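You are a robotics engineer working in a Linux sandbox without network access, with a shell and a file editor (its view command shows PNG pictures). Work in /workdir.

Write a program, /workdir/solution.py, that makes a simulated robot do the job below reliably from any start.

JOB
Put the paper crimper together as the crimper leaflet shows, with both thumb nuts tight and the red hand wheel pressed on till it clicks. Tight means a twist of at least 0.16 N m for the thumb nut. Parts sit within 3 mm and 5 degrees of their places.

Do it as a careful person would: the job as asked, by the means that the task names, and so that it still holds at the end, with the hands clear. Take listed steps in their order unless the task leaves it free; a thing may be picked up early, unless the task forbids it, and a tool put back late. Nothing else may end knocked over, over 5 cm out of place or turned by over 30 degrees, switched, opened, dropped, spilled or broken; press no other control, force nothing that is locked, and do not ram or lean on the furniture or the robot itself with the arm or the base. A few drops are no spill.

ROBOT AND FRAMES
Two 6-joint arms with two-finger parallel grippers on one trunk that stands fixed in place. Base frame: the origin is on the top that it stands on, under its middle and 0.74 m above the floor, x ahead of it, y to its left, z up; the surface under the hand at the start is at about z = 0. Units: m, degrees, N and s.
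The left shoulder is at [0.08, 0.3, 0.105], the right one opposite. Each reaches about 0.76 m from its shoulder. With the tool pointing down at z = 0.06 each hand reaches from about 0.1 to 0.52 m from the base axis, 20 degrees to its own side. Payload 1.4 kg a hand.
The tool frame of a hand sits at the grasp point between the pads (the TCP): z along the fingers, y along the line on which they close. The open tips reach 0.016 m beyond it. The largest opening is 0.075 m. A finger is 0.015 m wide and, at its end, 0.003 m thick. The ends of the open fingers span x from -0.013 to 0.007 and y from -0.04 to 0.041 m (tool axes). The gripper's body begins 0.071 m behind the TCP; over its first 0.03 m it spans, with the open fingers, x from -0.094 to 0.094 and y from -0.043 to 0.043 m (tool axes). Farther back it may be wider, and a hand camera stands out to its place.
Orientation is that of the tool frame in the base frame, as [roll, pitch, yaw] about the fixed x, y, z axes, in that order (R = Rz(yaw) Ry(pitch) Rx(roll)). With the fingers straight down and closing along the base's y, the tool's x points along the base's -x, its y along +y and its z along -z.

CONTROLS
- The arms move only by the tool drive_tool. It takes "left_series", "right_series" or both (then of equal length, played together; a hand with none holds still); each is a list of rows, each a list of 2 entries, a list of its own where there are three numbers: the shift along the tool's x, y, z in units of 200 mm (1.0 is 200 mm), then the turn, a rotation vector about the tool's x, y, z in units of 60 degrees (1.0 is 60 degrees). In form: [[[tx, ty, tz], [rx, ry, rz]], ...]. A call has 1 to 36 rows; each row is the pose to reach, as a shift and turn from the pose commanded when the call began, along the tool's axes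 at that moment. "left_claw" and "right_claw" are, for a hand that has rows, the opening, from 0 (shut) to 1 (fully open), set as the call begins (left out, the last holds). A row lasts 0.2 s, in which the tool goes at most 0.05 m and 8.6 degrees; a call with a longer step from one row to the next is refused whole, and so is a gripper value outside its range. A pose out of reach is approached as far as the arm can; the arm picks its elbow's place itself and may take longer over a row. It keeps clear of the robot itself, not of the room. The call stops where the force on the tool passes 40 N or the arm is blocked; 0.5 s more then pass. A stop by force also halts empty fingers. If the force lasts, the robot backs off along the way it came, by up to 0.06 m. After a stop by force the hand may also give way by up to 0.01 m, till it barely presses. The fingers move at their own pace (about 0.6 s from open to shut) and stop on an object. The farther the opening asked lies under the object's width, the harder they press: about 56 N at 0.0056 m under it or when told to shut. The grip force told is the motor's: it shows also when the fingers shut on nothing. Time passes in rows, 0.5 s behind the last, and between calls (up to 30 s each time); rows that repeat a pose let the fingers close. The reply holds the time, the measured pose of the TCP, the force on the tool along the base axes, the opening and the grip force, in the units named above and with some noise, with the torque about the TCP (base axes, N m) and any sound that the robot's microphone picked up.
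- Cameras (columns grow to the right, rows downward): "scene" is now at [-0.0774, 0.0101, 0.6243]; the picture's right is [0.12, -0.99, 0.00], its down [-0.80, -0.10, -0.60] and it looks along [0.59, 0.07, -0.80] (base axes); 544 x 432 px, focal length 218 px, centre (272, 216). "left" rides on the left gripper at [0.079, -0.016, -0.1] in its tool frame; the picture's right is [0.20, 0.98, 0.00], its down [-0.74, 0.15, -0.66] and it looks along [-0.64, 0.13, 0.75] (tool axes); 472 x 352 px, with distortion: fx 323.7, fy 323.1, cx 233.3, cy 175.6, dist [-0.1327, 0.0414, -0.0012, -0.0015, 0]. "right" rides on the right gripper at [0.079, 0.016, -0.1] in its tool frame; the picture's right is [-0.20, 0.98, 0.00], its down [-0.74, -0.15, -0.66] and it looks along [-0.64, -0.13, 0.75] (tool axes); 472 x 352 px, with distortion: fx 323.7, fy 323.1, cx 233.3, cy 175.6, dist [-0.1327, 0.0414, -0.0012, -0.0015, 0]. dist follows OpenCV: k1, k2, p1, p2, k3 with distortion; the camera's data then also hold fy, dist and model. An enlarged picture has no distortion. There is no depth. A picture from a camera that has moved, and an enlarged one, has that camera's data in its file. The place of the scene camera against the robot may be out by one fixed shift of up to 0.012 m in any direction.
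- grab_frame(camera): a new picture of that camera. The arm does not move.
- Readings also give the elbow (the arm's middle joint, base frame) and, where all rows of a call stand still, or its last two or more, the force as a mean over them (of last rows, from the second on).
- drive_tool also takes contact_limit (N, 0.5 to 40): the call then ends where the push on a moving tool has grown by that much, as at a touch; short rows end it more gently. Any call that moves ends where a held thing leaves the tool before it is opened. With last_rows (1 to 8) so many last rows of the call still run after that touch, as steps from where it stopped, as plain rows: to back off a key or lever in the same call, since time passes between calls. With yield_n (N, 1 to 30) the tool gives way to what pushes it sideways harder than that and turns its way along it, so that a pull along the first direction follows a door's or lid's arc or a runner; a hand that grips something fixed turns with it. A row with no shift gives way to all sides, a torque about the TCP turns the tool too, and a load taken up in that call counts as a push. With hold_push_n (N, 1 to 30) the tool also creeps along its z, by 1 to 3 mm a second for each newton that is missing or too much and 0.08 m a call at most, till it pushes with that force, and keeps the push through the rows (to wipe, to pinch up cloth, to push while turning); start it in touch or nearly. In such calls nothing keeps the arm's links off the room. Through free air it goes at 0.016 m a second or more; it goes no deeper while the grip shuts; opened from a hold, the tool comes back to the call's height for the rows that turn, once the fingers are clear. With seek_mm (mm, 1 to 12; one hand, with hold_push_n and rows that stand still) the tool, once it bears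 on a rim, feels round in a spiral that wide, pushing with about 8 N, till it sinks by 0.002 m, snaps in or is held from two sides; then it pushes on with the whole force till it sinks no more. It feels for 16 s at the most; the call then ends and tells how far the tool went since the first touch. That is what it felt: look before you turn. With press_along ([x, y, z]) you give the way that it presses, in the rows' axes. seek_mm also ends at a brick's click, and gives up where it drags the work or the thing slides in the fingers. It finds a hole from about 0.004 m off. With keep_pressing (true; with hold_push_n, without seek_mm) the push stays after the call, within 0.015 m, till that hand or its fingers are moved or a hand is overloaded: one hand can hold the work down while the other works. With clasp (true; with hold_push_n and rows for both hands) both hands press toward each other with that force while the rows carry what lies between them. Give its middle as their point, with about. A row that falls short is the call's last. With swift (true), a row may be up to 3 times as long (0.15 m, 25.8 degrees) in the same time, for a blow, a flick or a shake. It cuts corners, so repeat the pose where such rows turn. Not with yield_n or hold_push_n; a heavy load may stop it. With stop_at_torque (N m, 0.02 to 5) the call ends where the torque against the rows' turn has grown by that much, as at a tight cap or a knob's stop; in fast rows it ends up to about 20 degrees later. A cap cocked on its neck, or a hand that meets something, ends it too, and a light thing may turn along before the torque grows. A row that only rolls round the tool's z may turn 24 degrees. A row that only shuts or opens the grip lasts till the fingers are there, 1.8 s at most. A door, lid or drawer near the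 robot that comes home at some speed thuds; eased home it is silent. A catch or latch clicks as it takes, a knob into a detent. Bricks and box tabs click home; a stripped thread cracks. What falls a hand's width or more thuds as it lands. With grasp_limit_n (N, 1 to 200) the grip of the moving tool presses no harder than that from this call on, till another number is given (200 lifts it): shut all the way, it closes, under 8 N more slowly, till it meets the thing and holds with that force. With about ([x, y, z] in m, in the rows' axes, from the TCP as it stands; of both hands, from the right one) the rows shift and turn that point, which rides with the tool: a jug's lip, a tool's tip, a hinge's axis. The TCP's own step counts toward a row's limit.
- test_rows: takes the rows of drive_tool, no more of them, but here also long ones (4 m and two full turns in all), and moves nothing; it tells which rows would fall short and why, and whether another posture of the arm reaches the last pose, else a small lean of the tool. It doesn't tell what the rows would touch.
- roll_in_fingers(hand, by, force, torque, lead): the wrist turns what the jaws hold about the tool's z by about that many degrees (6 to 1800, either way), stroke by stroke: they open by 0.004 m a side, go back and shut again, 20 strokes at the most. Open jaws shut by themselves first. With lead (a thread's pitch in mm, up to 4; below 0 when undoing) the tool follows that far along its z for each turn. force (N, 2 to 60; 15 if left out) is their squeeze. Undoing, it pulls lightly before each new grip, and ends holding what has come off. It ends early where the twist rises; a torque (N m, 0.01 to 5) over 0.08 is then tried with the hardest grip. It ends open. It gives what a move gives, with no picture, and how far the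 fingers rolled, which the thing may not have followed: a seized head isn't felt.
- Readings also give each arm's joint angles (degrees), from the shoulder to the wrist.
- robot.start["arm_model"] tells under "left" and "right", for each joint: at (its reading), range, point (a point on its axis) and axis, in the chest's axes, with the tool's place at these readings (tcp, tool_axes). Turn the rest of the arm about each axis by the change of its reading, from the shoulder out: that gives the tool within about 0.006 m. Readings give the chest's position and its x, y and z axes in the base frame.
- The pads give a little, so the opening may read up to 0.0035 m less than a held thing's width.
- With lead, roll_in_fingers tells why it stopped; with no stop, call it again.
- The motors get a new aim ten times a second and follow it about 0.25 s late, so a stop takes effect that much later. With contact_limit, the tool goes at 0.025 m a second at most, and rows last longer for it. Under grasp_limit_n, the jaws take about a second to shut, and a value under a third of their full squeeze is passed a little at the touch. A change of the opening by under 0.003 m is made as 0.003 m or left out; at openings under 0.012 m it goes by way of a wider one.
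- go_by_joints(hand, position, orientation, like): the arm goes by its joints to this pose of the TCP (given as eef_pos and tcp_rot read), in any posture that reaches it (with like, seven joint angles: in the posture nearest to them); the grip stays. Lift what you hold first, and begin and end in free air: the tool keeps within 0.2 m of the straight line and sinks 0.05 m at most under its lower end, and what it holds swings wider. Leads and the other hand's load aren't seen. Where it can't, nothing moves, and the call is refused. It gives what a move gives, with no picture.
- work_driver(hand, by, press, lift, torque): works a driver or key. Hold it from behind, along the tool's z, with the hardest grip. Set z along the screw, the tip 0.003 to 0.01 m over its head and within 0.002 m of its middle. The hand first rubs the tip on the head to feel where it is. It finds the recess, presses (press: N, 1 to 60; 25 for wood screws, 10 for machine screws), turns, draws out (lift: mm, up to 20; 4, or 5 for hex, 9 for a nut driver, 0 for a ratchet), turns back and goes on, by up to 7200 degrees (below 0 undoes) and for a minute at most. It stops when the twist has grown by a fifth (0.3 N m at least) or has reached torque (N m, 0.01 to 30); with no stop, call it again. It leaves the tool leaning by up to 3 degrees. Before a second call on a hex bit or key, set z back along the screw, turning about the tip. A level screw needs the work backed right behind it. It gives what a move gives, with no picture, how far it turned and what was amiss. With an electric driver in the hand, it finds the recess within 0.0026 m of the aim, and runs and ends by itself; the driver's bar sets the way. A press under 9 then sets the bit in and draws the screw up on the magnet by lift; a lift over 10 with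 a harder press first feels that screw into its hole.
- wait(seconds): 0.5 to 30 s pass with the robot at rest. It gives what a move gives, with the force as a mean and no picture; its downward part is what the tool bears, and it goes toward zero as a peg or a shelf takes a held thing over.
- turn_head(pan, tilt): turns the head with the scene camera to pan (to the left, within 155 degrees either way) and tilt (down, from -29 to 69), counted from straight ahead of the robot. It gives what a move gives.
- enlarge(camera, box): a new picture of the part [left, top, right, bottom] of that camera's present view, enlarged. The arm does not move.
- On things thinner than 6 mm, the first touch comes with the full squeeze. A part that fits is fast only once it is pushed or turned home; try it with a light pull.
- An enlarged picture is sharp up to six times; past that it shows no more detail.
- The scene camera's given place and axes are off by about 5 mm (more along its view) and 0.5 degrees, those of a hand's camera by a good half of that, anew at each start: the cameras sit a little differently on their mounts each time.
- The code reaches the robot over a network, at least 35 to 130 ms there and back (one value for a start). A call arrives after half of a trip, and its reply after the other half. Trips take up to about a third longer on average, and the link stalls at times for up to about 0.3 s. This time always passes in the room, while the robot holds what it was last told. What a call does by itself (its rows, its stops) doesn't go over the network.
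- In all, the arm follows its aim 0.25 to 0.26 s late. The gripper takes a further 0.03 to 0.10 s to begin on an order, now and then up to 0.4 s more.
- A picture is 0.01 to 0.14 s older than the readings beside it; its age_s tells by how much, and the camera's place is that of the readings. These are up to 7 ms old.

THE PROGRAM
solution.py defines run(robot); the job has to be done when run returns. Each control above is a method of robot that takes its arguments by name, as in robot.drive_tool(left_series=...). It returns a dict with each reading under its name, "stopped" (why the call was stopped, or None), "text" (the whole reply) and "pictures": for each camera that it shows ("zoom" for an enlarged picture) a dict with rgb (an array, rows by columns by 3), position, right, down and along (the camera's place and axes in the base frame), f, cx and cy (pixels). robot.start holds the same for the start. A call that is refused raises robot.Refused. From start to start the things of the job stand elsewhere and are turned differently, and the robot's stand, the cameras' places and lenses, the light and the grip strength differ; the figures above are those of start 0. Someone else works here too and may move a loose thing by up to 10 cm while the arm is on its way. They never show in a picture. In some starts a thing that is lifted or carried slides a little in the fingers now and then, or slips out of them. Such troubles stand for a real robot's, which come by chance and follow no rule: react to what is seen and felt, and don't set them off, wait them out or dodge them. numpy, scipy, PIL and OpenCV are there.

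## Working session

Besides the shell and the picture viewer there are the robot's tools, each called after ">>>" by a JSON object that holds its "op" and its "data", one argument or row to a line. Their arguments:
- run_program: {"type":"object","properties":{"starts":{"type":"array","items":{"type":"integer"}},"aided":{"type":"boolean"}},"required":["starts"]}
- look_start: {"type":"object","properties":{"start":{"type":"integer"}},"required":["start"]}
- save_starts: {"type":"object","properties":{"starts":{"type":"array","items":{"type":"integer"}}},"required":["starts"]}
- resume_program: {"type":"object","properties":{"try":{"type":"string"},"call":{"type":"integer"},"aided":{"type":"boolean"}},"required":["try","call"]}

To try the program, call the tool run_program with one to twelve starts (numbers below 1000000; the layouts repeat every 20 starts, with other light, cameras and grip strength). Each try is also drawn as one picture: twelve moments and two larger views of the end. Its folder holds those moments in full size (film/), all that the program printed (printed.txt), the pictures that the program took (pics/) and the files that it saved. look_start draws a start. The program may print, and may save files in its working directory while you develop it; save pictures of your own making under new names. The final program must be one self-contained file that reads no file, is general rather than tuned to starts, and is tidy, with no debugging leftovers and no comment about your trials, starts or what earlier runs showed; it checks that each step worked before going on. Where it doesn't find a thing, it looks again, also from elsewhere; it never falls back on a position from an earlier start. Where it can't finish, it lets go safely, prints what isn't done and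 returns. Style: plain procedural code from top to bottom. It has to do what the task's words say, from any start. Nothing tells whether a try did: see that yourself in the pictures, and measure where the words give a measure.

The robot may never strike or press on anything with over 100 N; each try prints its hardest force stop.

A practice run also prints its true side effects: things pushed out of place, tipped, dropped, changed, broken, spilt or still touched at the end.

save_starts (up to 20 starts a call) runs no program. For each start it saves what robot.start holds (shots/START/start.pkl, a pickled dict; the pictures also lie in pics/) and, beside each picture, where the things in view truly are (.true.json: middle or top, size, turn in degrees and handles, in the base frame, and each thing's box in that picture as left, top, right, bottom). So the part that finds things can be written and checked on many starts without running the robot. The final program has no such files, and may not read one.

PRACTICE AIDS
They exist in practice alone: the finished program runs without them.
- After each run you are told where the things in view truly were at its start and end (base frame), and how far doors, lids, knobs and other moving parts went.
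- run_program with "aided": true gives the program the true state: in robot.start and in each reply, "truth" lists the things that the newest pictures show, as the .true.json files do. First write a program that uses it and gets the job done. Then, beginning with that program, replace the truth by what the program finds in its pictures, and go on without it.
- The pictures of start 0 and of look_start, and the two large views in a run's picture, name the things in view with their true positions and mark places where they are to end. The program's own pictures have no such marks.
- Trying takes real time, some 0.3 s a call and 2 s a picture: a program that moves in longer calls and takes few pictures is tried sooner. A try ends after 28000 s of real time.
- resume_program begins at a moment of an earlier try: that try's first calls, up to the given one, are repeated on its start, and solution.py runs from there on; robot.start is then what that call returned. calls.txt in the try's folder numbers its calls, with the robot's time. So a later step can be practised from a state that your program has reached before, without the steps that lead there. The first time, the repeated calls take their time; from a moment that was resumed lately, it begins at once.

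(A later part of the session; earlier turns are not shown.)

```bash
cd /workdir && cat src/25*.py src/30*.py src/40*.py src/50*.py
```

```text
# ---------------------------------------------------------------- the parts and the leaflet's steps

def hand_axes(heading, pitch):
    """Fingers down and the camera looking toward the heading; pitch leans the fingers that way."""
    return turn(Z, heading) @ turn(Y, 180 - pitch)


def grips(heading, width, reaches, floor, cost=0.0, aside=0):
    """Tool poses on a part: the tips reach past its middle, or a point aside along its y, but not below the floor (mm)."""
    out = []
    for pitch in range(-180, 180, 5):
        axes = hand_axes(heading, pitch)
        for k, reach in enumerate(reaches):
            tip = reach * axes[:, 2] + aside * Y
            tip[2] = max(tip[2], floor + 5.5 * abs(np.sin(pitch * DEG)))
            out.append(Record(pose=pose((tip - 16 * axes[:, 2]) * MM, axes), width=width * MM, cost=cost + k))
    return out


def make_part(name, form, holds, rests=(), twins=(), round_about=np.zeros(3)):
    """Rests are the further ways in which it can lie, first on its side; twins are the turns that leave it the same."""
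    node = frame(np.eye(4))
    return Record(name=name, form=form, frame=node, thing=(form, node), grips=holds, round_about=round_about,
                  rests=[np.eye(3), *rests], twins=np.array([pose(axes=R) for R in (np.eye(3), *twins)]),
                  radius=np.linalg.norm(form.corners, axis=1).max(), known=False, placed=False)


def make_parts():
    half_turn, over = [turn(Z, 180)], [turn(X, 90), turn(X, 180)]
    lobes, knurls = [turn(Y, 22.5 * k) for k in range(1, 16)], [turn(Z, 15 * k) for k in range(1, 24)]
    roller = grips(90, 27, (8, 4), -8) + grips(-90, 27, (8, 4), -8)
    block = grips(0, 14, (5, 2), -4.2) + grips(90, 46, (5, 3, 1, -1), -4.2, cost=2)
    plate = [grip for aside in (0, 30, -30) for grip in grips(90, 50, (6, 1.5), -6, abs(aside) / 5, aside)]
    wheel = grips(90, 39, (8, 5), -8) + grips(-90, 39, (8, 5), -8)
    return ([make_part("driving roller", DRIVER, roller, round_about=Y),
             make_part("idler roller", IDLER, roller, twins=half_turn, round_about=Y),
             make_part("bridge plate", PLATE, plate, twins=half_turn),
             make_part("hand wheel", WHEEL, wheel, [turn(X, -90), turn(X, 90), turn(Y, 11)], lobes, Y)]
            + [make_part("pressure block", BLOCK, block, over + [turn(Y, 38)], half_turn) for _ in SIDES]
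            + [make_part("thumb nut", NUT, grips(0, 26, (4, 2), -4), over, knurls, Z) for _ in SIDES])


def step_of(label, name, seat, key, entry, pitches, shift, tilt, stop=0, way=-Z):
    """A part goes along the way to its seat. Over the last mm, the entry, it fits closely, first at the key point.

    It slides as far as the stop; the rest takes a thread or a press. The pitches are the hand's least, best and
    greatest one there; shift and tilt tell how well the part must be in line.
    """
    return Record(label=label, name=name, seat=np.array(seat) * MM, key=np.array(key) * MM, entry=entry * MM, stop=stop * MM, way=way,
                  pitches=pitches, tolerance=spread(shift, tilt), twin=np.eye(4), part=None)


def make_steps():
    posts, close = [("left", 1), ("right", -1)], (0.35, 0.35, 2)
    return ([step_of(name, name, (0, 0, z), (0, 0, 0), 105.5 - z, (0, 25, 45), (0.9, 0.45, 2), (0.9, 30, 0.8))
             for name, z in (("driving roller", 45.6), ("idler roller", 72.6))]
            + [step_of(side + " pressure block", "pressure block", (0, 55 * s, 98.7), (17 * s, 0, -5), STUD_TOP - 93.7,
                       (-50, 12, 68), close, (2, 1.5, 1.5)) for side, s in posts]
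            + [step_of("bridge plate", "bridge plate", (0, 0, 107), (0, 0, -3), STUD_TOP - 104, (0, 20, 45), close, (0.8, 1.5, 0.3))]
            + [step_of(side + " thumb nut", "thumb nut", (17 * s, 55 * s, 117), (0, 0, -7), STUD_TOP - 110,
                       (15, 18, 25), close, (1.5, 1.5, 30), 6) for side, s in posts]
            + [step_of("hand wheel", "hand wheel", (0, -77, 45.6), (0, 10, 0), 14, (35, 55, 65), (0.35, 2, 0.35), (1.2, 30, 1.2), 3, Y)])


# ---------------------------------------------------------------- pictures and fitting shapes to them

CONTRAST = np.array([[0.58, 0.58, 0.58], [1.4, -1.4, 0], [0.8, 0.8, -1.6]], np.float32)


def ramp(x, low, high):
    return np.clip((x - low) / (high - low), 0, 1)


def camera_pose(picture):
    u, _, v = np.linalg.svd(np.c_[picture["right"], picture["down"], picture["along"]])
    return pose(picture["position"], u @ v)


def make_view(picture, node, mat_colour, robot=()):
    """A picture made ready for fitting; robot lists the robot's own shapes that may stand in its way."""
    rgb = cv2.GaussianBlur(picture["rgb"].astype(np.float32), (0, 0), 0.8)
    logs = np.log(rgb + 6)
    chroma = np.dstack([logs[..., 0] - logs[..., 1], logs[..., 2] - logs[..., 1], logs.mean(2)])
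    view = Record(rgb=rgb, chroma=chroma, frame=node, f=picture["f"], size=np.array(rgb.shape[1::-1]), robot=list(robot),
                  centre=np.array([picture["cx"], picture["cy"]], float))
    sort_colours(view, mat_colour)
    return view


def sort_colours(view, mat_colour):
    """Maps of how much each pixel looks like each material, judged against the cutting mat's colour."""
    red, blue, light = np.moveaxis(view.chroma - np.float32(mat_colour), 2, 0)
    warm, teal = ramp(red, 0.07, 0.14), ramp(-red, 0.1, 0.24)
    brass = warm * ramp(-blue - 0.6 * red, 0.1, 0.24)
    crimson = ramp(red + 0.5 * blue, 0.5, 0.68)
    dark = np.maximum(warm * ramp(-light, 0.15, 0.5), 0.5 * (1 - teal) * ramp(-light, 0.7, 1)) * (1 - brass) * (1 - crimson)
    pale = warm * ramp(blue - 0.3 * red, -0.22, -0.14) * ramp(light, -0.5, -0.2) * (1 - crimson)
    view.tints = [teal, (1 - warm) * (1 - teal), warm, pale, brass, crimson, dark]


def pixels(view, points):
    """Where points, given in the camera's frame, appear."""
    return view.centre + view.f * points[..., :2] / np.maximum(points[..., 2:], 1e-3)


def project(view, points):
    return pixels(view, carry(inverse(world(view.frame)), points))


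def in_view(view, uv, margin=0):
    return ((uv > margin) & (uv < view.size - margin)).all(-1)


def sample(image, uv, smooth=cv2.INTER_LINEAR):
    uv = (uv - 0.5).astype(np.float32)
    return cv2.remap(image, uv[..., 0], uv[..., 1], smooth, borderMode=cv2.BORDER_REPLICATE)


def outline(view, thing, others):
    """The thing's visible edge points: in space, in the picture, their outward normals, and which are on its rim."""
    form, node = thing
    camera = world(view.frame)
    T = inverse(camera) @ world(node)
    p = carry(T, form.edges[:, :3])
    along, n1, n2, out = (form.edges[:, k:k + 3] @ T[:3, :3].T for k in (3, 6, 9, 12))
    facing, bend = -(np.stack([n1, n2]) * unit(p)).sum(2), (n1 * n2).sum(1)
    front1, front2 = facing > 0
    uv = pixels(view, p)
    keep = np.where((bend < 0.9) | (bend > 0.9999), facing.max(0) > form.graze, front1 != front2)
    keep &= (p[:, 2] > 0.02) & in_view(view, uv, 4) & (np.abs((unit(p) * along).sum(1)) < 0.97)
    p, along, out, uv, rim = p[keep], along[keep], out[keep], uv[keep], (front1 != front2)[keep]
    across = unit(np.cross(p, along))
    across *= np.where((across * out).sum(1) < 0, -1, 1)[:, None]
    step = across * p[:, 2:] * 3 / view.f
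    eye, others = camera[:3, 3], [other for other in others + view.robot if other[0] is not form or other[1] is not node]
    covered = hidden(carry(camera, np.vstack([p - step, p + step]) * 0.985), eye, others).reshape(2, -1).any(0)
    keep = ~covered & ~hidden(carry(camera, p), eye, [thing])
    rim &= ~hidden(carry(camera, 3 * (p + step)), eye, [thing])
    return Record(view=view, thing=thing, points=p[keep], uv=uv[keep], normal=unit(across[keep, :2]), rim=rim[keep])


def picture_motion(line, nodes):
    """How the outline's points move in the picture as each frame steps along and about its own axes."""
    view, p = line.view, line.points
    to_camera = inverse(world(view.frame))
    rates = np.zeros((len(p), 3, 6 * len(nodes)))
    for k, node in enumerate(nodes):
        sign = rides_on(line.thing[1], node) - rides_on(view.frame, node)
        T = to_camera @ world(node)
        for i in range(3):
            rates[:, :, 6 * k + i] = sign * T[:3, i]
            rates[:, :, 6 * k + 3 + i] = sign * np.cross(T[:3, i], p - T[:3, 3])
    depth = p[:, 2, None, None]
    return view.f * (rates[:, :2] - p[:, :2, None] / depth * rates[:, 2:]) / depth


def edge_peaks(line, reach):
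    """Along each normal, the places of colour steps and how well each suits the thing."""
    s = np.arange(-reach - 3, reach + 3.01, 0.5)
    across = line.uv[:, None] + s[None, :, None] * line.normal[:, None]
    sideways = 1.3 * line.normal[:, None, ::-1] * [1, -1]
    colour = sum(sample(line.view.rgb, across + k * sideways, cv2.INTER_CUBIC) for k in (-1, 0, 1)) / 3
    tint = np.maximum(sample(line.view.tints[line.thing[0].tint], across), line.thing[0].sheen)
    step = np.linalg.norm((colour[:, 6:-4] - colour[:, 4:-6]) @ CONTRAST.T, axis=2)
    a, b, c = step[:, :-2], step[:, 1:-1], step[:, 2:]
    places = s[6:-6] + 0.5 * np.clip(0.5 * (a - c) / np.minimum(a - 2 * b + c, -1e-6), -1, 1)
    strength = np.minimum(b / (colour[:, 6:-6].mean(2) + 25) / 0.12, 1)
    inside, outside = np.maximum(tint[:, :-12], tint[:, 2:-10]), np.minimum(tint[:, 12:], tint[:, 10:-2])
    worth = ((b >= a) & (b > c)) * strength * inside * (1 - 0.6 * outside * line.rim[:, None])
    best = np.argsort(-worth * (1 - 0.3 * np.abs(places) / reach), axis=1)[:, :4]
    return np.take_along_axis(places, best, 1), np.take_along_axis(worth, best, 1)


def spread(shift, tilt):
    """Standard deviations of a frame along (mm) and about (degrees) its own axes."""
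    return np.r_[np.broadcast_to(shift, 3) * MM, np.broadcast_to(tilt, 3) * DEG]


def sliding(shift, yaw):
    """The spread of a thing that stays flat on the table."""
    return spread((shift, shift, 0.01), (0.01, 0.01, yaw))


def rough_fit(views, things, others, free):
    """Random search for the poses of the free frames at which the outlines lie on their materials' borders."""
    nodes, scale = [node for node, _ in free], np.concatenate([sd for _, sd in free])
    random = np.random.default_rng(0)
    mean, cover = np.zeros(len(scale)), np.eye(len(scale))
    lines = [outline(view, thing, others) for view in views for thing in things]
    probes = []
    for line in lines:
        k = np.flatnonzero(line.rim)
        k = k[::len(k) // 150 + 1]
        if len(k):
            probes.append((line, k, picture_motion(line, nodes)[k] * scale))
    for count in (4000, 1500, 1000, 700, 500, 500) if probes else ():
        tries = random.multivariate_normal(mean, cover, count)
        score = -0.3 * (tries ** 2).sum(1)
        for line, k, rates in probes:
            uv = line.uv[k] + np.einsum("nij,tj->tni", rates, tries)
            width = np.clip(0.4 * uv.std(0).mean(), 2.5, 0.004 * line.view.f / line.points[:, 2].mean() + 2)
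            tint = cv2.GaussianBlur(line.view.tints[line.thing[0].tint], (0, 0), width / 2)
            contrast = sample(tint, uv - width * line.normal[k]) - sample(tint, uv + width * line.normal[k])
            score += (contrast * in_view(line.view, uv)).sum(1)
        order = np.argsort(-score)[:60]
        weights = 0.93 ** np.arange(60)
        mean, cover = weights @ tries[order] / weights.sum(), 1.3 * np.cov(tries[order].T, aweights=weights) + 0.1 * cover
    for node, step in zip(nodes, (mean * scale).reshape(-1, 6)):
        node.pose = own_step(node.pose, step)


def fit(views, things, others, free, rough=False, rounds=(9, 5, 3), coarse=None):
    """Corrects the free frames, given as (frame, spread), till the things' edges lie on those in the views.

    The first round uses the coarse views alone, if any are named. Returns the covariance that is left.
    """
    nodes, stiffness = [node for node, _ in free], 1 / np.concatenate([sd for _, sd in free]) ** 2
    before, normal = [node.pose for node in nodes], np.diag(stiffness)
    if rough:
        rough_fit(views, things, others, free)
    for reach in rounds:
        used = coarse if coarse and reach == rounds[0] else views
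        lines = [outline(view, thing, others) for view in used for thing in things]
        lines = [line for line in lines if len(line.uv)]
        if not lines:
            break
        places, worth = (np.vstack(x) for x in zip(*(edge_peaks(line, reach) for line in lines)))
        rates = np.vstack([np.einsum("ni,nij->nj", line.normal, picture_motion(line, nodes)) for line in lines])
        noise = np.concatenate([0.8 + 0.4 * MM * line.view.f / line.points[:, 2] for line in lines])
        moved = np.concatenate([own_gap(T, node.pose) for T, node in zip(before, nodes)])
        step = np.zeros(len(moved))
        for width in np.geomspace(reach / 2, max(reach / 6, 0.8), 7):
            likely = worth * np.exp(-0.5 * ((places - (rates @ step)[:, None]) / width) ** 2)
            total = likely.sum(1) + 1e-9
            weight = total / (total + 0.3) / noise ** 2
            target = (likely * places).sum(1) / total
            normal = rates.T @ (rates * weight[:, None]) + np.diag(stiffness)
            step = np.linalg.solve(normal, rates.T @ (weight * target) - stiffness * moved)
        for node, part in zip(nodes, step.reshape(-1, 6)):
            node.pose = own_step(node.pose, part)
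    return np.linalg.inv(normal)


def support(views, things, others):
    """The share of the things' edges that the views bear out, and the number of edge points in sight."""
    found = []
    for line in (outline(view, thing, others) for view in views for thing in things):
        if len(line.uv):
            slack = 1.2 + 0.5 * MM * line.view.f / line.points[:, 2:]
            places, worth = edge_peaks(line, 5)
            found += list(np.minimum((worth * (np.abs(places) < slack)).max(1) / 0.35, 1))
    return (np.mean(found) if found else 0.0), len(found)


# ---------------------------------------------------------------- the arms' kinematics (angles in radians)

JOINTS = [0, 1, 3, 4, 5, 6]


def chain_of(start, name):
    model, chest = start["arm_model"][name], pose(start["chest position"], np.transpose(start["chest axes"]))
    at, limits, points, axes = (np.array(model[key], float)[JOINTS] for key in ("at", "range", "point", "axis"))
    u, _, v = np.linalg.svd(np.transpose(model["tool_axes"]))
    points, axes = carry(chest, points), unit(axes @ chest[:3, :3].T)
    wrist = points[5] + axes[5] * (axes[5] @ (points[4] - points[5]))
    return Record(at=at * DEG, limits=limits * DEG, points=points, axes=axes, wrist=wrist, tool=chest @ pose(model["tcp"], u @ v))


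def forward(chain, q):
    """The tool's pose and the joints' axes and points at these joint angles."""
    T, axes, points = np.eye(4), [], []
    for axis, point, by in zip(chain.axes, chain.points, q - chain.at):
        axes.append(T[:3, :3] @ axis)
        points.append(carry(T, point))
        R = spin(axis * by)
        T = T @ pose(point - R @ point, R)
    return T @ chain.tool, np.array(axes), np.array(points)


def tool_rates(chain, q):
    """Shift and turn of the tool for a unit turn of each joint."""
    T, axes, points = forward(chain, q)
    return np.vstack([np.cross(axes, T[:3, 3] - points).T, axes.T])


def swing(axis, a, b):
    return np.arctan2(np.linalg.det([axis, a, b]), a @ b - (a @ axis) * (b @ axis))


def joints_for(chain, T):
    """Joint angles that bring the tool to this pose, elbow up, or None where it is too far."""
    (a1, level, _, _, a5, a6), (p1, p2, p3, p4, _, _) = chain.axes, chain.points
    move = T @ inverse(chain.tool)
    q1 = swing(a1, chain.wrist - p1, carry(move, chain.wrist) - p1)
    back = spin(-q1 * a1)
    move = pose(p1 - back @ p1, back) @ move
    R = move[:3, :3]
    pitch = swing(level, np.cross(level, a6), np.cross(level, R @ a6))
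    q5 = swing(a5, a6, spin(-pitch * level) @ R @ a6)
    q6 = swing(a6, a5, spin(-q5 * a5) @ spin(-pitch * level) @ R @ a5)
    reach = carry(move, chain.wrist) - spin(pitch * level) @ (chain.wrist - p4) - p2
    upper, fore = p3 - p2, p4 - p3
    bend = (reach @ reach - upper @ upper - fore @ fore) / (2 * np.linalg.norm(upper) * np.linalg.norm(fore))
    if abs(bend) > 1:
        return None
    q3 = np.arccos(bend) - swing(level, upper, fore)
    q2 = swing(level, upper + spin(q3 * level) @ fore, reach)
    middle = chain.limits.mean(1)
    return (chain.at + [q1, q2, q3, pitch - q2 - q3, q5, q6] - middle + np.pi) % (2 * np.pi) - np.pi + middle


def leeway(chain, q):
    """Degrees to the nearest joint limit."""
    return -90 if q is None else min((q - chain.limits[:, 0]).min(), (chain.limits[:, 1] - q).min()) / DEG


# ---------------------------------------------------------------- where a hand truly is

FULL_OPENING = 75 * MM
PLAY = np.array([0.16, 0, 0, 0, 0.11, 0.08]) * DEG
FRICTION = np.array([0.62, 1.15, 0.9, 0.9, 0.85, 0.77]) * DEG
STIFFNESS = np.array([80, 80, 80, 10, 10, 10])
JERK = np.array([0.15, 0.25, 0.2, 0.15, 0.15, 0.15]) * DEG
WANDER = np.array([0.12, 0.1, 0.1, 0.15, 0.12, 0.15]) * DEG


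def read_pose(reading, name):
    return pose(reading[name + "_eef_pos"], Rotation.from_euler("xyz", reading[name + "_tcp_rot"], degrees=True).as_matrix())


def make_arm(start, name):
    """The errors are those of the joints' zeros, of the arm's foot, of the tool and of the joints' passing give."""
    chain, T = chain_of(start, name), read_pose(start, name)
    tool, q = frame(T), joints_for(chain, T)
    doubt = np.r_[np.array([0.5, 0.5, 0.6, 4, 1.5, 2]) * DEG, spread(15, 0.7), spread(2, 0.4), WANDER]
    arm = Record(name=name, side=1 if name == "left" else -1, chain=chain, tool=tool, q=q, command=T, play=np.zeros(6),
                 lead=np.array([-FRICTION, FRICTION]), errors=np.zeros(24), doubt=np.diag(doubt ** 2), opening=FULL_OPENING,
                 camera=frame(inverse(T) @ camera_pose(start["pictures"][name]), tool), held=None, touching=False,
                 snags=[], jaws=[frame(pose(s * FULL_OPENING / 2 * Y), tool) for s in SIDES])
    arm.things = list(zip(FINGERS + KNUCKLES, arm.jaws * 2)) + [(PALMS[arm.side], tool), (LENS, arm.camera)]
    return arm


def hand_at(arm, T, opening):
    jaws = [frame(T @ pose(s * opening / 2 * Y)) for s in SIDES]
    return list(zip(FINGERS + KNUCKLES, jaws * 2)) + [(PALMS[arm.side], frame(T)), (LENS, frame(T @ arm.camera.pose))]


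def links(arm):
    """Rough shapes of the upper arm and the forearm."""
    _, axes, points = forward(arm.chain, arm.q)
    ways = [unit(points[j + 1] - points[j]) for j in (1, 2)]
    return [(LINK, frame(pose(points[j], np.c_[axes[j], np.cross(way, axes[j]), way]))) for j, way in zip((1, 2), ways)]


def foot_error(arm):
    return own_step(pose(arm.chain.points[0]), arm.errors[6:12]) @ pose(-arm.chain.points[0])


def joint_error(arm):
    return arm.errors[:6] + arm.errors[18:] + arm.play


def true_pose(arm, q):
    return own_step(foot_error(arm) @ forward(arm.chain, q + joint_error(arm))[0], arm.errors[12:18])


def readings_for(arm, T):
    """The joint readings at which the tool truly has this pose."""
    q = joints_for(arm.chain, inverse(foot_error(arm)) @ T @ inverse(own_step(np.eye(4), arm.errors[12:18])))
    return None if q is None else q - joint_error(arm)


def learn_pose(arm, cover):
    """Kalman step on the arm's errors from the tool's pose as pictures have just corrected it, with its covariance."""
    seen, before = arm.tool.pose, arm.errors
    axes = np.kron(np.eye(2), seen[:3, :3])
    arm.doubt[18:, 18:] += arm.touching * np.diag(4 * WANDER) ** 2
    noise = 3 * axes @ cover[:6, :6] @ axes.T + np.diag(spread(0.08, 0.04) ** 2)
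    for _ in range(3):
        T = true_pose(arm, arm.q)
        joints, foot = tool_rates(arm.chain, arm.q + joint_error(arm)), np.eye(6)
        foot[:3, 3:] = np.cross(np.eye(3), T[:3, 3] - arm.chain.points[0]).T
        rates = np.hstack([joints, foot, np.kron(np.eye(2), T[:3, :3]), joints])
        gain = arm.doubt @ rates.T @ np.linalg.inv(rates @ arm.doubt @ rates.T + noise)
        arm.errors = before + gain @ (gap(T, seen) + rates @ (arm.errors - before))
    arm.doubt = arm.doubt - gain @ rates @ arm.doubt


def take_reading(arm, reading):
    q = joints_for(arm.chain, read_pose(reading, arm.name))
    kept = np.r_[np.ones(18), np.exp(-np.abs(q - arm.q) / (2 * DEG))]
    arm.errors = arm.errors * kept
    arm.doubt = arm.doubt * np.outer(kept, kept) + np.diag(np.r_[np.full(18, 1e-9), WANDER ** 2 * (1.1 - kept[18:] ** 2)])
    arm.play = np.clip(arm.play - (q - arm.q), -PLAY, PLAY)
    arm.q, arm.opening, arm.reading = q, reading[arm.name + "_grip_width"], read_pose(reading, arm.name)
    arm.tool.pose = true_pose(arm, q)
    for s, jaw in zip(SIDES, arm.jaws):
        jaw.pose = pose(s * arm.opening / 2 * Y)


# ---------------------------------------------------------------- moving against the joints' friction

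def call(cell, control, **arguments):
    reply = getattr(cell.robot, control)(**arguments)
    if "left_eef_pos" in reply:
        for arm in cell.arms:
            take_reading(arm, reply)
    cell.clicked |= any(sound in reply.get("text", "") for sound in ("snap", "click"))
    return reply


def rows_for(arm, aims):
    steps = [own_gap(arm.command, T) for T in aims]
    return {arm.name + "_series": [[list(step[:3] / 0.2), list(step[3:] / DEG / 60)] for step in steps]}


def drive(cell, arm, aims, **options):
    """Sends the commanded poses as rows and keeps track of the command; returns the last reply."""
    for first in range(0, len(aims), 36):
        reply = call(cell, "drive_tool", **rows_for(arm, aims[first:first + 36]), **options)
        arm.command = arm.reading if reply["stopped"] else aims[first:first + 36][-1]
        if reply["stopped"]:
            break
    return reply


def follow(cell, arm, path, pause=0, **options):
    """After so many still rows, leads the joints through the readings, each ahead by its friction, and then slackens."""
    q, lead, way = arm.q, arm.lead.mean(0), np.zeros(6)
    aims = [q + lead] * pause
    for target in path:
        way = np.where(np.abs(target - q) > 0.02 * DEG, np.sign(target - q), way)
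        q, lead = target, arm.lead.mean(0) + way * (arm.lead[1] - arm.lead[0]) / 2
        aims.append(q + lead)
    aims += [q + lead] * 3 + [q + arm.lead.mean(0)]
    poses = [arm.command]
    for aim in aims:
        step = gap(poses[-1], forward(arm.chain, aim)[0])
        length = max(np.linalg.norm(step[:3]) / 0.045, np.linalg.norm(step[3:]) / (8 * DEG))
        count = int(length / (3 if options.get("swift") else 1)) + 1
        poses += [stepped(poses[-1], step * (k + 1) / count) for k in range(count)]
    reply = drive(cell, arm, poses[1:], **options)
    if not (arm.touching or reply["stopped"]):
        short = np.clip(q - arm.q, -0.6 * DEG, 0.6 * DEG) * (way != 0)
        arm.lead += short * np.where(np.outer([-1, 1], way) > 0, 0.6, 0.25)
        arm.lead = np.clip(arm.lead, np.array([-FRICTION, FRICTION]) - DEG, np.array([-FRICTION, FRICTION]) + DEG)
    return reply


def between(arm, q0, q1, pace):
    """Readings from q0 to q1 that start and end softly, at about pace metres a row."""
    length = max(np.abs(q1 - q0).max() * 0.22, np.linalg.norm(gap(true_pose(arm, q0), true_pose(arm, q1))[:3]))
    count = int(1.4 * length / pace) + 1
    return [q0 + (q1 - q0) * (0.5 - 0.5 * np.cos(np.pi * (k + 1) / count)) for k in range(count)]


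def slide(cell, arm, T, pace=0.008, **options):
    """Moves the tool in a straight line."""
    start = true_pose(arm, arm.q)
    step = gap(start, T)
    count = int(max(np.linalg.norm(step[:3]), 0.15 * np.linalg.norm(step[3:])) / pace) + 1
    path = [readings_for(arm, stepped(start, step * (k + 1) / count)) for k in range(count)]
    return follow(cell, arm, [within_limits(arm, q) for q in path if q is not None] or [arm.q], **options)


def within_limits(arm, q):
    return np.clip(q, arm.chain.limits[:, 0] + 2 * DEG, arm.chain.limits[:, 1] - 2 * DEG)


def key_rates(arm, key):
    """How a frame that rides on the tool moves, along its own axes, for a unit turn of each joint."""
    T, rates = true_pose(arm, arm.q), tool_rates(arm.chain, arm.q + joint_error(arm))
    rates[:3] += np.cross(rates[3:].T, T[:3, :3] @ key[:3, 3]).T
    return np.kron(np.eye(2), (T @ key)[:3, :3].T) @ rates


def nudge(cell, arm, key, miss, tolerance):
    """Takes out a small miss with as few joints as will do, since each joint that moves jerks a little."""
    rates, miss, choices = key_rates(arm, key) / tolerance[:, None], miss / tolerance, []
    for bits in range(1, 64):
        used = (bits >> np.arange(6)) % 2 == 1
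        A = rates * used
        by = np.linalg.solve(A.T @ A + np.eye(6) / (4 * DEG) ** 2, A.T @ miss)
        choices.append((((miss - A @ by) ** 2).sum() + 0.5 * ((A * JERK) ** 2).sum(), bits, by))
    return follow(cell, arm, [within_limits(arm, arm.q + min(choices)[2])])


def settle(cell, arm, key, goal, tolerance, tries=6):
    """Nudges till, going by the joints' readings, the key frame is at the goal."""
    for _ in range(tries):
        miss = own_gap(true_pose(arm, arm.q) @ key, goal)
        if (np.abs(miss) < tolerance).all() or nudge(cell, arm, key, miss, tolerance)["stopped"]:
            break


def lean(cell, arm, force):
    """Tenses the joints' springs till the tool, where something holds it, bears on that with this force."""
    q0 = joints_for(arm.chain, arm.command)
    q1 = arm.q + arm.lead.mean(0) + tool_rates(arm.chain, arm.q)[:3].T @ force / STIFFNESS
    return drive(cell, arm, [forward(arm.chain, q0 + (q1 - q0) * min(1, k / 6))[0] for k in range(1, 9)])


def claw(arm, opening):
    return {arm.name + "_claw": float(np.clip(opening / FULL_OPENING, 0, 1))}


def set_opening(cell, arm, opening):
    drive(cell, arm, [arm.command] * 3, **claw(arm, opening))
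```

```bash
cd /workdir && cat src/55*.py src/60*.py src/65*.py
```

```text
# ---------------------------------------------------------------- looking

def mat_colour_in(view, guess):
    """The cutting mat's colour: the cluster of pixels next to the guess, or the guess if too little mat shows."""
    colours, found = view.chroma[::3, ::3].reshape(-1, 3), np.array(guess)
    for _ in range(4):
        near = (np.abs(colours - found) < [0.07, 0.12, 0.6]).all(1)
        if near.mean() < 0.04:
            return np.array(guess)
        found = np.median(colours[near], axis=0)
    return found if (np.abs(found - guess) < [0.1, 0.13, 1]).all() else np.array(guess)


def photo(cell, arm=None, points=None):
    """A view from a hand's camera, or else the scene camera, enlarged so far as still to show the points."""
    name, node = (arm.name, arm.camera) if arm else ("scene", cell.eye)
    lens = cell.lenses[name]
    middle, half = lens.size / 2, lens.size / 2
    if points is not None:
        uv = pixels(lens, carry(inverse(world(node)), points))
        half = lens.size / 2 * np.clip(((uv.max(0) - uv.min(0)) / lens.size).max(), 1 / 6, 1)
        middle = np.clip((uv.max(0) + uv.min(0)) / 2, half, lens.size - half)
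    corners = [int(round(v)) for v in np.r_[middle - half, middle + half]]
    picture = call(cell, "enlarge", camera=name, box=corners)["pictures"]["zoom"]
    robot = [thing for other in cell.arms for thing in (other.things[:-1] if other is arm else other.things + links(other))]
    view = make_view(picture, node, cell.mat_colour, robot)
    lens.mat_colour = mat_colour_in(view, lens.mat_colour)
    sort_colours(view, lens.mat_colour)
    return view


def around(point, radius):
    return np.asarray(point) + radius * np.vstack([np.eye(3), -np.eye(3)])


def find_board(cell, picture):
    """Finds the board in the scene camera's picture and corrects that camera's pose by it."""
    view = make_view(picture, cell.eye, (0, 0, 0))
    grid = np.stack(np.meshgrid(np.arange(0.05, 0.65, 0.004), np.arange(-0.6, 0.6, 0.004), MAT_TOP * MM, indexing="ij"), -1)[:, :, 0]
    colours = sample(view.chroma, project(view, grid))
    greenish = colours[(colours[..., 0] < 0.02) & (colours[..., 0] > -0.3) & (colours[..., 2] > 3.8)]
    cell.mat_colour = np.median(greenish, axis=0)
    sort_colours(view, cell.mat_colour)
    green, best = 1 - 2 * sample(view.tints[WARM], project(view, grid)), (-np.inf,)
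    for yaw in range(-24, 25, 3):
        local = np.stack(np.meshgrid(*[np.arange(-80, 81) * 4 * MM] * 2, 0, indexing="ij"), -1)[:, :, 0] @ turn(Z, yaw)
        outside = np.maximum(np.abs(local[..., 0] - 32 * MM) - 125 * MM, np.abs(local[..., 1]) - 274 * MM)
        score = cv2.filter2D(green, -1, np.float32(np.where(outside < 0, 1, 0) - 2 * ((outside > 0) & (outside < 0.02))))
        best = max(best, (score.max(), yaw, tuple(grid.reshape(-1, 3)[score.argmax()] * [1, 1, 0])))
    cell.board.pose = pose(best[2], turn(Z, best[1]))
    for lens in cell.lenses.values():
        lens.mat_colour = cell.mat_colour
    views = [photo(cell, None, carry(cell.board.pose, form.edges[:, :3] * 1.25)) for form in (MAT, STAND)]
    fit(views, cell.fixture[:2], cell.fixture, [(cell.board, sliding(8, 3))], rough=True)
    for size in (1, 0.3):
        fit(views, cell.fixture, cell.fixture, [(cell.eye, size * spread(8, 0.6))])
    cell.stand.pose, cell.stand.parent = cell.board.pose, None
    return support(views, cell.fixture[:1], cell.fixture)[0] > 0.5


def surroundings(cell):
    return cell.fixture + [part.thing for part in cell.parts if part.known]


def learn_mount(cell, arm):
    """Corrects the hand camera's place on its mount by the open fingers."""
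    views = [photo(cell, arm), photo(cell, arm, box(-25, 8, -48, 48, -12, 18) @ arm.tool.pose[:3, :3].T + arm.tool.pose[:3, 3])]
    for view in views:
        view.tints[DARK] = ramp(np.percentile(view.chroma[..., 2], 75) - view.chroma[..., 2], 0.2, 0.5)
    fit(views, arm.things[:2], [], [(arm.camera, spread(3, 0.3))], rough=True)
    return min(support(views, [thing], [])[0] for thing in arm.things[:2]) > 0.5


def locate_hand(cell, arm):
    """Finds the hand's true pose from the stand and the board, however far off the arm's readings are."""
    views, others = [photo(cell, arm)], surroundings(cell)
    fit(views, cell.fixture[:2], others, [(arm.tool, spread(10, 2.8))], rough=True)
    cover = fit(views, cell.fixture, others, [(arm.tool, spread(2.5, 0.7))])
    share, count = support(views, cell.fixture[:1], others)
    if share > 0.6 and count > 60:
        learn_pose(arm, cover)
    arm.tool.pose = true_pose(arm, arm.q)
    return share > 0.6 and count > 60


def make_cell(robot):
    start, board = robot.start, frame(np.eye(4))
    stand = frame(np.eye(4), board)
    lenses = {name: Record(f=p["f"], centre=np.array([p["cx"], p["cy"]]), size=np.array(p["rgb"].shape[1::-1]))
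              for name, p in start["pictures"].items()}
    return Record(robot=robot, board=board, stand=stand, eye=frame(camera_pose(start["pictures"]["scene"])), lenses=lenses,
                  clicked=False, parts=make_parts(), arms=[make_arm(start, name) for name in ("left", "right")],
                  fixture=[(STAND, stand), (MAT, board), (STUDS, stand), (RAILS, board), (PEGS, board)],
                  room=[(RISERS, board), (CHOCKS, board), (BOARD, board), (TABLE, board), (LEAFLET, board),
                        (TRUNK, frame(np.eye(4)))])


# ---------------------------------------------------------------- finding the loose parts

def plane_grid(xs, ys, z):
    return np.stack(np.meshgrid(xs, ys, z, indexing="ij"), -1)[:, :, 0]


SURE, LIKELY = 0.82, 0.7
WORK_AREA = plane_grid(np.arange(-200, 168, 2.5), np.arange(-380, 381, 2.5), 20) * MM


def resting(part, axes, place):
    """The part with these axes, lying on the level surface at this place."""
    return pose(place - (part.form.corners @ axes[2]).min() * Z, axes)


def on_ray(eye, point, height):
    return eye + (point - eye) * (height - eye[2]) / (point[..., 2:] - eye[2])


def likely_places(cell, view, part, bearers):
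    """Places on the table or the bearers where the view shows a patch of the part's material that nothing accounts for."""
    grid, eye = carry(cell.board.pose, WORK_AREA), world(view.frame)[:3, 3]
    others = [thing for thing in surroundings(cell) + view.robot if not any(thing is bearer for bearer in bearers)]
    uv = project(view, grid)
    tint = sample(view.tints[part.form.tint], uv) * in_view(view, uv)
    covered = np.zeros(tint.shape, np.uint8)
    covered[tint > 0.05] = hidden(on_ray(eye, grid[tint > 0.05], 11 * MM), eye, others)
    tint *= 1 - cv2.dilate(covered, np.ones((3, 3)))
    width = 0.25 * np.sort(np.ptp(part.form.corners, axis=0))[1] / (2.5 * MM)
    patch = cv2.GaussianBlur(tint, (0, 0), width) - 0.7 * cv2.GaussianBlur(tint, (0, 0), 3 * width)
    places = []
    for _ in range(12):
        if patch.max() > 0.12:
            peak = grid.reshape(-1, 3)[patch.argmax()]
            patch[np.linalg.norm(grid - peak, axis=2) < max(0.02, 0.5 * part.radius)] = 0
            ray = on_ray(eye, peak, np.arange(120, -2, -1)[:, None] * MM)
            place = ray[np.argmax(depth_outside(ray, bearers + [(BOARD, cell.board), (TABLE, cell.board)]) < 0.7 * MM)]
            if not bearers or place[2] > (MAT_TOP + 2) * MM:
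                places.append(place)
    return places


def likely_poses(view, part, place, rest):
    """Poses of that rest near the place, with how well the outline of each fits the part's material; best first."""
    eye, found = world(view.frame)[:3, 3], []
    width = max(1.8 * MM * view.f / np.linalg.norm(place - eye), 1.5)
    tint = cv2.GaussianBlur(view.tints[part.form.tint], (0, 0), width / 2)
    reach = max(0.012, 0.45 * part.radius)
    shifts = plane_grid(*[np.arange(-reach, reach, 2 * MM)] * 2, 0).reshape(-1, 3)
    for yaw in np.arange(0, 1 if abs(rest[2] @ part.round_about) > 0.9 else 360, min(12, 0.4 / part.radius)):
        T = resting(part, turn(Z, yaw) @ rest, place)
        T[:3, 3] = on_ray(eye, place, T[2, 3])
        line = outline(view, (part.form, frame(T)), [])
        k = np.flatnonzero(line.rim)
        k = k[::len(k) // 90 + 1]
        if len(k) > 10:
            uv = line.uv[k] + (project(view, T[:3, 3] + shifts) - project(view, T[:3, 3]))[:, None]
            score = (sample(tint, uv - width * line.normal[k]) - sample(tint, uv + width * line.normal[k])).mean(1)
            found.append((score.max(), shifted(T, shifts[score.argmax()])))
    return sorted(found, key=lambda item: -item[0])


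def looseness(part, shift, tilt):
    """A part's spread. A turn about its own axis shows only on the lobed wheel; for the others it is left out."""
    return spread(shift, np.where(part.round_about, 7 if part.form is WHEEL else 1e-4, tilt))


def set_down(cell, part, eye):
    """Shifts the part a little along the line of sight, so that it bears on what is under it; tells whether it then does."""
    way, things = unit(part.frame.pose[:3, 3] - eye), obstacles(cell, part)
    shifts = np.arange(-12, 8.1, 1) * MM
    gaps = np.array([distance([(part.form, frame(shifted(part.frame.pose, by * way)))], things) for by in shifts])
    best = np.argmin((shifts / 5) ** 2 + gaps ** 2)
    part.frame.pose = shifted(part.frame.pose, shifts[best] * way)
    return abs(gaps[best]) < 2.5 * MM


def best_pose(view, part, place, others):
    """Fits the most likely distinct poses of each rest and leaves the part at the best one; returns its support."""
    best = (0, part.frame.pose)
    for k, rest in enumerate(part.rests):
        tried = []
        for _, T in likely_poses(view, part, place, rest):
            if len(tried) < 3 and not any(np.abs(gap(T @ S, old)[3:]).max() < 20 * DEG for old in tried for S in part.twins):
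                tried.append(T)
                level = frame(pose(T[:3, 3]))
                flat = (level, spread(4, (0.2, 0.2, 0.01 if abs(rest[2] @ part.round_about) > 0.9 else 7)))
                part.frame.pose, part.frame.parent = pose(axes=T[:3, :3]), level
                for free, doubt in ((flat, 0), ((part.frame, looseness(part, 3, 7)), 0.06)):
                    fit([view], [part.thing], others, [free], rounds=(12, 8, 5, 3))
                    part.frame.pose, part.frame.parent = world(part.frame), None
                    share, count = support([view], [part.thing], others)
                    score = share * min(count / 50, 1) - 0.03 * (k > 0) - doubt
                    best = max(best, (score, part.frame.pose), key=lambda item: item[0])
    part.frame.pose = best[1]
    return best[0]


def face_by_bore(view, wheel, others):
    """The wheel's outline is the same either way round; its bore faces the camera only if the view shows it there."""
    T = wheel.frame.pose
    facing = T[:3, 1] @ unit(world(view.frame)[:3, 3] - T[:3, 3])
    toward, away = [T, T @ pose(axes=turn(Z, 180))][::1 if facing > 0 else -1]
    if abs(facing) < 0.3:
        wheel.frame.pose = toward if toward[1, 1] > 0 else away
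    else:
        share, count = support([view], [(BORE, frame(toward))], [thing for thing in others if thing is not wheel.thing])
        wheel.frame.pose = T if count < 12 else toward if share > 0.6 else away


def close_up(cell, arm, part, T):
    return photo(cell, arm, around(T[:3, 3], 1.4 * part.radius + 0.01))


def guesses(cell, view, part):
    """The likeliest poses of the part in a wide view, each with its place on the ground: on the table, then on the stand."""
    built = [other.thing for other in cell.parts if other.placed and other.form.tint != part.form.tint]
    for bearers in ([], cell.fixture[:1] + built):
        found = []
        for place in likely_places(cell, view, part, bearers):
            poses = [item for rest in part.rests for item in likely_poses(view, part, place, rest) if item[0] > 0.15]
            found += [(*max(poses, key=lambda item: item[0]), place[2])] if poses else []
        for _, T, height in sorted(found, key=lambda item: -item[0])[:3]:
            yield T, on_ray(world(view.frame)[:3, 3], T[:3, 3], height)


def search(cell, part, view, arm=None, least=SURE):
    """Looks for the part in a wide view, then in enlarged ones; it is known if more than the least of its outline shows."""
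    part.known = False
    others, found = surroundings(cell), None
    for T, place in guesses(cell, view, part):
        close = close_up(cell, arm, part, T)
        score = best_pose(close, part, place, others)
        if score > least and set_down(cell, part, world(view.frame)[:3, 3]):
            least, found = score, (part.frame.pose, close)
        if least > 0.88:
            break
    if found:
        part.frame.pose, part.known = found[0], True
        if part.form is WHEEL:
            face_by_bore(found[1], part, others)
    return part.known


def shows_at(cell, part, T):
    """Whether the scene camera shows the part at about this pose, where it then is taken to be."""
    view, others, part.frame.pose = close_up(cell, None, part, T), surroundings(cell), T
    fit([view], [part.thing], others, [(part.frame, looseness(part, 0.5, 1))])
    share, count = support([view], [part.thing], others)
    part.known = share > SURE and count > 40
    return part.known


def survey(cell, wanted, least=SURE):
    """Brings the poses of the stand and the loose parts up to date, and searches for the wanted ones that are missing."""
    wide = photo(cell, None, carry(cell.board.pose, WORK_AREA.reshape(-1, 3)))
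    for shift, yaw in ((10, 5), (45, 10), (20, 15)):
        if support([wide], cell.fixture[:1], surroundings(cell))[0] < 0.6:
            fit([wide], cell.fixture[:1], [], [(cell.stand, sliding(shift, yaw))], rough=True)
    close = photo(cell, None, carry(cell.stand.pose, STAND.corners * 1.2))
    fit([wide, close], cell.fixture, surroundings(cell), [(cell.board, sliding(1, 0.3)), (cell.stand, sliding(2, 1.5))])
    for part in cell.parts:
        if part.known and not part.placed:
            before, (share, count) = part.frame.pose, support([wide], [part.thing], surroundings(cell))
            if share < 0.6 and count > 15 and not search(cell, part, wide):
                part.frame.pose, part.known = before, True
    for part in wanted:
        if not part.known:
            search(cell, part, wide, None, least)


# ---------------------------------------------------------------- planning grips

HOVER, GAP = 40 * MM, 4 * MM


def obstacles(cell, without=None):
    return cell.room + [thing for thing in surroundings(cell) if without is None or thing is not without.thing]


def hand_clearance(arm, T, opening, things):
    """The gap round the fingers, or round the bulky rest of the hand less a margin for its rough shape."""
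    hand = hand_at(arm, T, opening)
    return min(distance(hand[:2], things), distance(hand[2:], things) - 4 * MM)


def make_route(poses, pitches, fuss, doubt=0):
    """Poses that a part is to pass; fuss weighs the hand's pitch, and doubt (mm) widens the margins.

    The ways found to hold the part there are remembered.
    """
    return Record(poses=poses, pitches=pitches, fuss=fuss, doubt=doubt, reached={}, cleared={})


def lift_route(T, doubt=0):
    return make_route([shifted(T, share * HOVER * Z) for share in (0, 0.35, 1)], (-52, 15, 65), 0.3, doubt)


def seat_of(cell, step, height=0.0):
    """The part's pose at this height before its seat."""
    return cell.stand.pose @ pose(step.seat - height * step.way) @ step.twin


def route_of(cell, step):
    """The part's way to its seat; a nut is also turned there, both ways."""
    poses = [seat_of(cell, step, height) for height in (0, step.entry / 2, step.entry + GAP, step.entry + 0.02)]
    turns = (25, -70) if step.name == "thumb nut" else ()
    return make_route(poses + [poses[0] @ pose(axes=turn(Z, by)) for by in turns], step.pitches, 1)


def hold_cost(arm, route, hold, pitch):
    """How awkward it is to follow the route with the tool at this pose on the part."""
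    T, slack = route.poses[0] @ hold, 90
    for P in route.poses:
        slack = min(slack, leeway(arm.chain, readings_for(arm, P @ hold)))
        if slack < 3 + 2 * route.doubt or any(is_close(T, snag, 60, 14) for snag in arm.snags):
            return np.inf
    return ((max(0, 15 - slack) / 6) ** 2 + (T[2, 1] / 0.25) ** 2 + route.fuss * ((pitch - route.pitches[1]) / 18) ** 2
            + 4 * np.linalg.norm(T[:3, 3] - arm.chain.points[0]))


def reached(arm, part, grip, route):
    """The part's twins, cheapest first, with which the arm follows the route in this grip."""
    if (arm.name, id(grip)) not in route.reached:
        up = route.poses[0][2] @ part.twins @ grip.pose
        pitches = np.arctan2(-up[:, 0], -up[:, 2]) / DEG
        fitting = (np.abs(up[:, 1]) < 0.7) & (pitches > route.pitches[0] - 1) & (pitches < route.pitches[2] + 1)
        ways = [(hold_cost(arm, route, S @ grip.pose, pitch), S) for S, pitch in zip(part.twins[fitting], pitches[fitting])]
        route.reached[arm.name, id(grip)] = sorted([way for way in ways if way[0] < np.inf], key=lambda way: way[0])
    return route.reached[arm.name, id(grip)]


def cleared(arm, part, grip, route, things):
    """The first of those twins, with the widest opening, at which the hand touches nothing."""
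    ways = (Record(cost=cost + extra, twin=S, opening=grip.width + spare)
            for cost, S in reached(arm, part, grip, route) for extra, spare in enumerate((0.016, 0.011, 0.007))
            if all(hand_clearance(arm, T @ S @ grip.pose, grip.width + spare, things) > (1 + route.doubt) * MM
                   for T in route.poses))
    if (arm.name, id(grip)) not in route.cleared:
        route.cleared[arm.name, id(grip)] = next(ways, None)
    return route.cleared[arm.name, id(grip)]


def plan(cell, part, start, goal):
    """The best arm and grip to take the part on the start route and lay it down on the goal route, or None."""
    things, options, best = obstacles(cell, part), [], None
    routes = sorted([start, goal], key=lambda route: np.ptp(route.pitches))
    for arm in cell.arms:
        for grip in part.grips:
            if all(route.cleared.get((arm.name, id(grip)), True) and reached(arm, part, grip, route) for route in routes):
                options.append((grip.cost + sum(reached(arm, part, grip, route)[0][0] for route in routes), arm, grip))
    for least, arm, grip in sorted(options, key=lambda option: option[0]):
        if best and least >= best.cost:
            break
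        take = cleared(arm, part, grip, start, things)
        put = take and cleared(arm, part, grip, goal, things)
        if put and (not best or grip.cost + take.cost + put.cost < best.cost):
            best = Record(cost=grip.cost + take.cost + put.cost, part=part, arm=arm, grip=grip, take=take, put=put,
                          start=start.poses[0], goal=goal.poses[0])
    return best


def free_spots(cell, part):
    """Open places on the mat or the table that the scene camera sees, the handiest first."""
    things, spots = obstacles(cell, part), []
    disc = np.vstack([prism(ring(radius, sides=24), 13, 13)[:24] for radius in range(0, int(min(part.radius / MM, 28)) + 7, 4)])
    for place in carry(cell.board.pose, plane_grid(np.arange(-170, 131, 20), np.arange(-240, 241, 20), 0).reshape(-1, 3) * MM):
        points = place + disc
        on_mat = depth_outside(points * [1, 1, 0.2], [(BOARD, cell.board)]) < 0
        if on_mat.all() == on_mat.any() and depth_outside(points, things).min() > 0:
            if not hidden(points, cell.eye.pose[:3, 3], things).any():
                room = min(depth_outside(place + (disc - disc.mean(0)) * 2 + 0.03 * Z, things).min(), 0.01)
                cost = 0.2 * (not on_mat.any()) + abs(place[1]) + abs(place[0] - 0.3) - 10 * room
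                spots.append((cost, place + on_mat.any() * MAT_TOP * MM * Z))
    chosen = []
    for _, place in sorted(spots, key=lambda spot: spot[0]):
        if all(np.linalg.norm(place - other) > 0.06 for other in chosen):
            chosen.append(place)
    return chosen[:14]


def stages_of(cell, part, rests):
    """For each free spot, rest and heading, routes to lay the part down by: level, or so little tilted that it rights itself."""
    things, stages = obstacles(cell, part), []
    for place, rest, yaw in product(free_spots(cell, part), rests, range(0, 360, 30)):
        poses = [resting(part, turn(Z, yaw) @ turn(X, tilt) @ rest, place) for tilt in (0, 14, -14)[:len(part.rests)]]
        if distance([(part.form, frame(shifted(poses[0], 4 * MM * Z)))], things) > 3 * MM:
            stages.append([lift_route(T, 1.5) for T in poses])
    return stages


def first_move(cell, part, start, goal, stages):
    """The first move on the way to the goal by one of each list of stages, or None."""
    if not stages:
        return plan(cell, part, start, goal)
    found = []
    for rank, routes in enumerate(stages[0]):
        way = next(filter(None, (plan(cell, part, start, route) for route in routes)), None)
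        onward = way and first_move(cell, part, routes[0], goal, stages[1:])
        if onward:
            way.cost += onward.cost + 0.01 * rank
            found.append(way)
        if len(found) >= 12 / len(stages) ** 3:
            break
    return min(found, key=lambda way: way.cost, default=None)


def choose(cell, step, parts):
    """The best move for one of these like parts: straight to the seat, or else to a handier pose on the table."""
    step.twin = np.eye(4)
    for part in parts:
        if has_entered(cell, step, part):
            goal = route_of(cell, step)
            part.frame.pose = min((part.frame.pose @ S for S in part.twins), key=lambda T: np.abs(gap(T, goal.poses[0])).sum())
            way = plan(cell, part, goal, goal)
            return way and Record(**dict(vars(way), start=part.frame.pose, direct=True))
    for count in range(3):
        ways = []
        for part in parts:
            stages = [stages_of(cell, part, rests) for rests in (part.rests[1:2], part.rests[:2])[2 - count:]]
            ways.append(first_move(cell, part, lift_route(part.frame.pose), route_of(cell, step), stages))
        if any(ways):
            return Record(**vars(min(filter(None, ways), key=lambda way: way.cost)), direct=count == 0)
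    return None


# ---------------------------------------------------------------- travelling

def other_arm(cell, arm):
    return next(other for other in cell.arms if other is not arm)


def way_clearance(cell, arm, path):
    """The gap round the hand and what it holds at each of the readings."""
    things = obstacles(cell, arm.held) + other_arm(cell, arm).things
    for q in path:
        T = true_pose(arm, q)
        load = [(arm.held.form, frame(T @ arm.held.frame.pose))] if arm.held else []
        yield distance(hand_at(arm, T, arm.opening) + load, things)


def arch(arm, q0, q1, height, pace):
    """Readings from q0 to q1, with the shoulder raised on the way so far as to keep the tool at this height."""
    path, span = [], np.abs(q1 - q0).max() + 1e-9
    for q in between(arm, q0, q1, pace):
        place, share = true_pose(arm, q)[:3, 3], np.abs(q - q0).max() / span
        rise = max(height - place[2], 0) * min(1, 4 * share, 4 * (1 - share))
        path.append(within_limits(arm, q - np.eye(6)[1] * rise / max(np.linalg.norm((place - arm.chain.points[0])[:2]), 0.2)))
    return path


def in_reach(cell, arm, path):
    """Whether the robot would follow these readings, which it doesn't where they come too near its body."""
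    aims = [forward(arm.chain, q)[0] for q in path[::-1 - len(path) // 36][::-1]]
    return "every row is in reach" in call(cell, "test_rows", **rows_for(arm, aims))["text"]


def clear_path(cell, arm, goal):
    """The readings of the lowest way to the goal that keeps clear, up, across and down, or None."""
    start, end = true_pose(arm, arm.q), readings_for(arm, goal)
    if end is None:
        return None
    ends = [arm.q, within_limits(arm, end)]
    needed, best = [min(room, 0.015) - 2 * MM for room in way_clearance(cell, arm, ends)], (-0.008, None)
    for height in (0, 0.08, 0.11, 0.14, 0.17, 0.2, 0.24):
        legs = [[readings_for(arm, shifted(T, rise * Z)) for rise in np.arange(height - T[2, 3], 0, -0.015)[::-1]]
                for T in (start, goal)]
        up, down = ([q] + [within_limits(arm, p) for p in leg if p is not None] for q, leg in zip(ends, legs))
        fine, path = (up[1:] + arch(arm, up[-1], down[-1], height, pace) + down[-2::-1] for pace in (0.015, 0.032))
        places = np.array([true_pose(arm, q)[:3, 3] for q in fine])
        limit = np.minimum(0.015, np.min([n + 0.15 * np.linalg.norm(places - T[:3, 3], axis=1)
                                          for n, T in zip(needed, (start, goal))], axis=0))
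        worst = min(room - least for room, least in zip(way_clearance(cell, arm, fine), limit))
        if worst > best[0] and in_reach(cell, arm, path):
            best = (worst, path)
        if best[0] >= 0:
            break
    return best[1]


def travel(cell, arm, goal, **options):
    """Takes the tool to the goal; tells whether it got there, and remembers a goal that the arm can't get to."""
    path = clear_path(cell, arm, goal)
    if path and follow(cell, arm, path, **options)["stopped"]:
        return False
    arrived = bool(path) and is_close(arm.tool.pose, goal, 20, 8)
    arm.snags += [goal] * (not arrived)
    return arrived


def forget_snags(cell):
    for arm in cell.arms:
        arm.snags = []


def park(cell, arm):
    goal = pose((0.28, 0.42 * arm.side, 0.15), hand_axes(25 * arm.side, 15))
    for _ in range(3):
        if is_close(arm.tool.pose, goal, 40, 20) or travel(cell, arm, goal):
            break
        slide(cell, arm, shifted(arm.tool.pose, 0.03 * Z))
```

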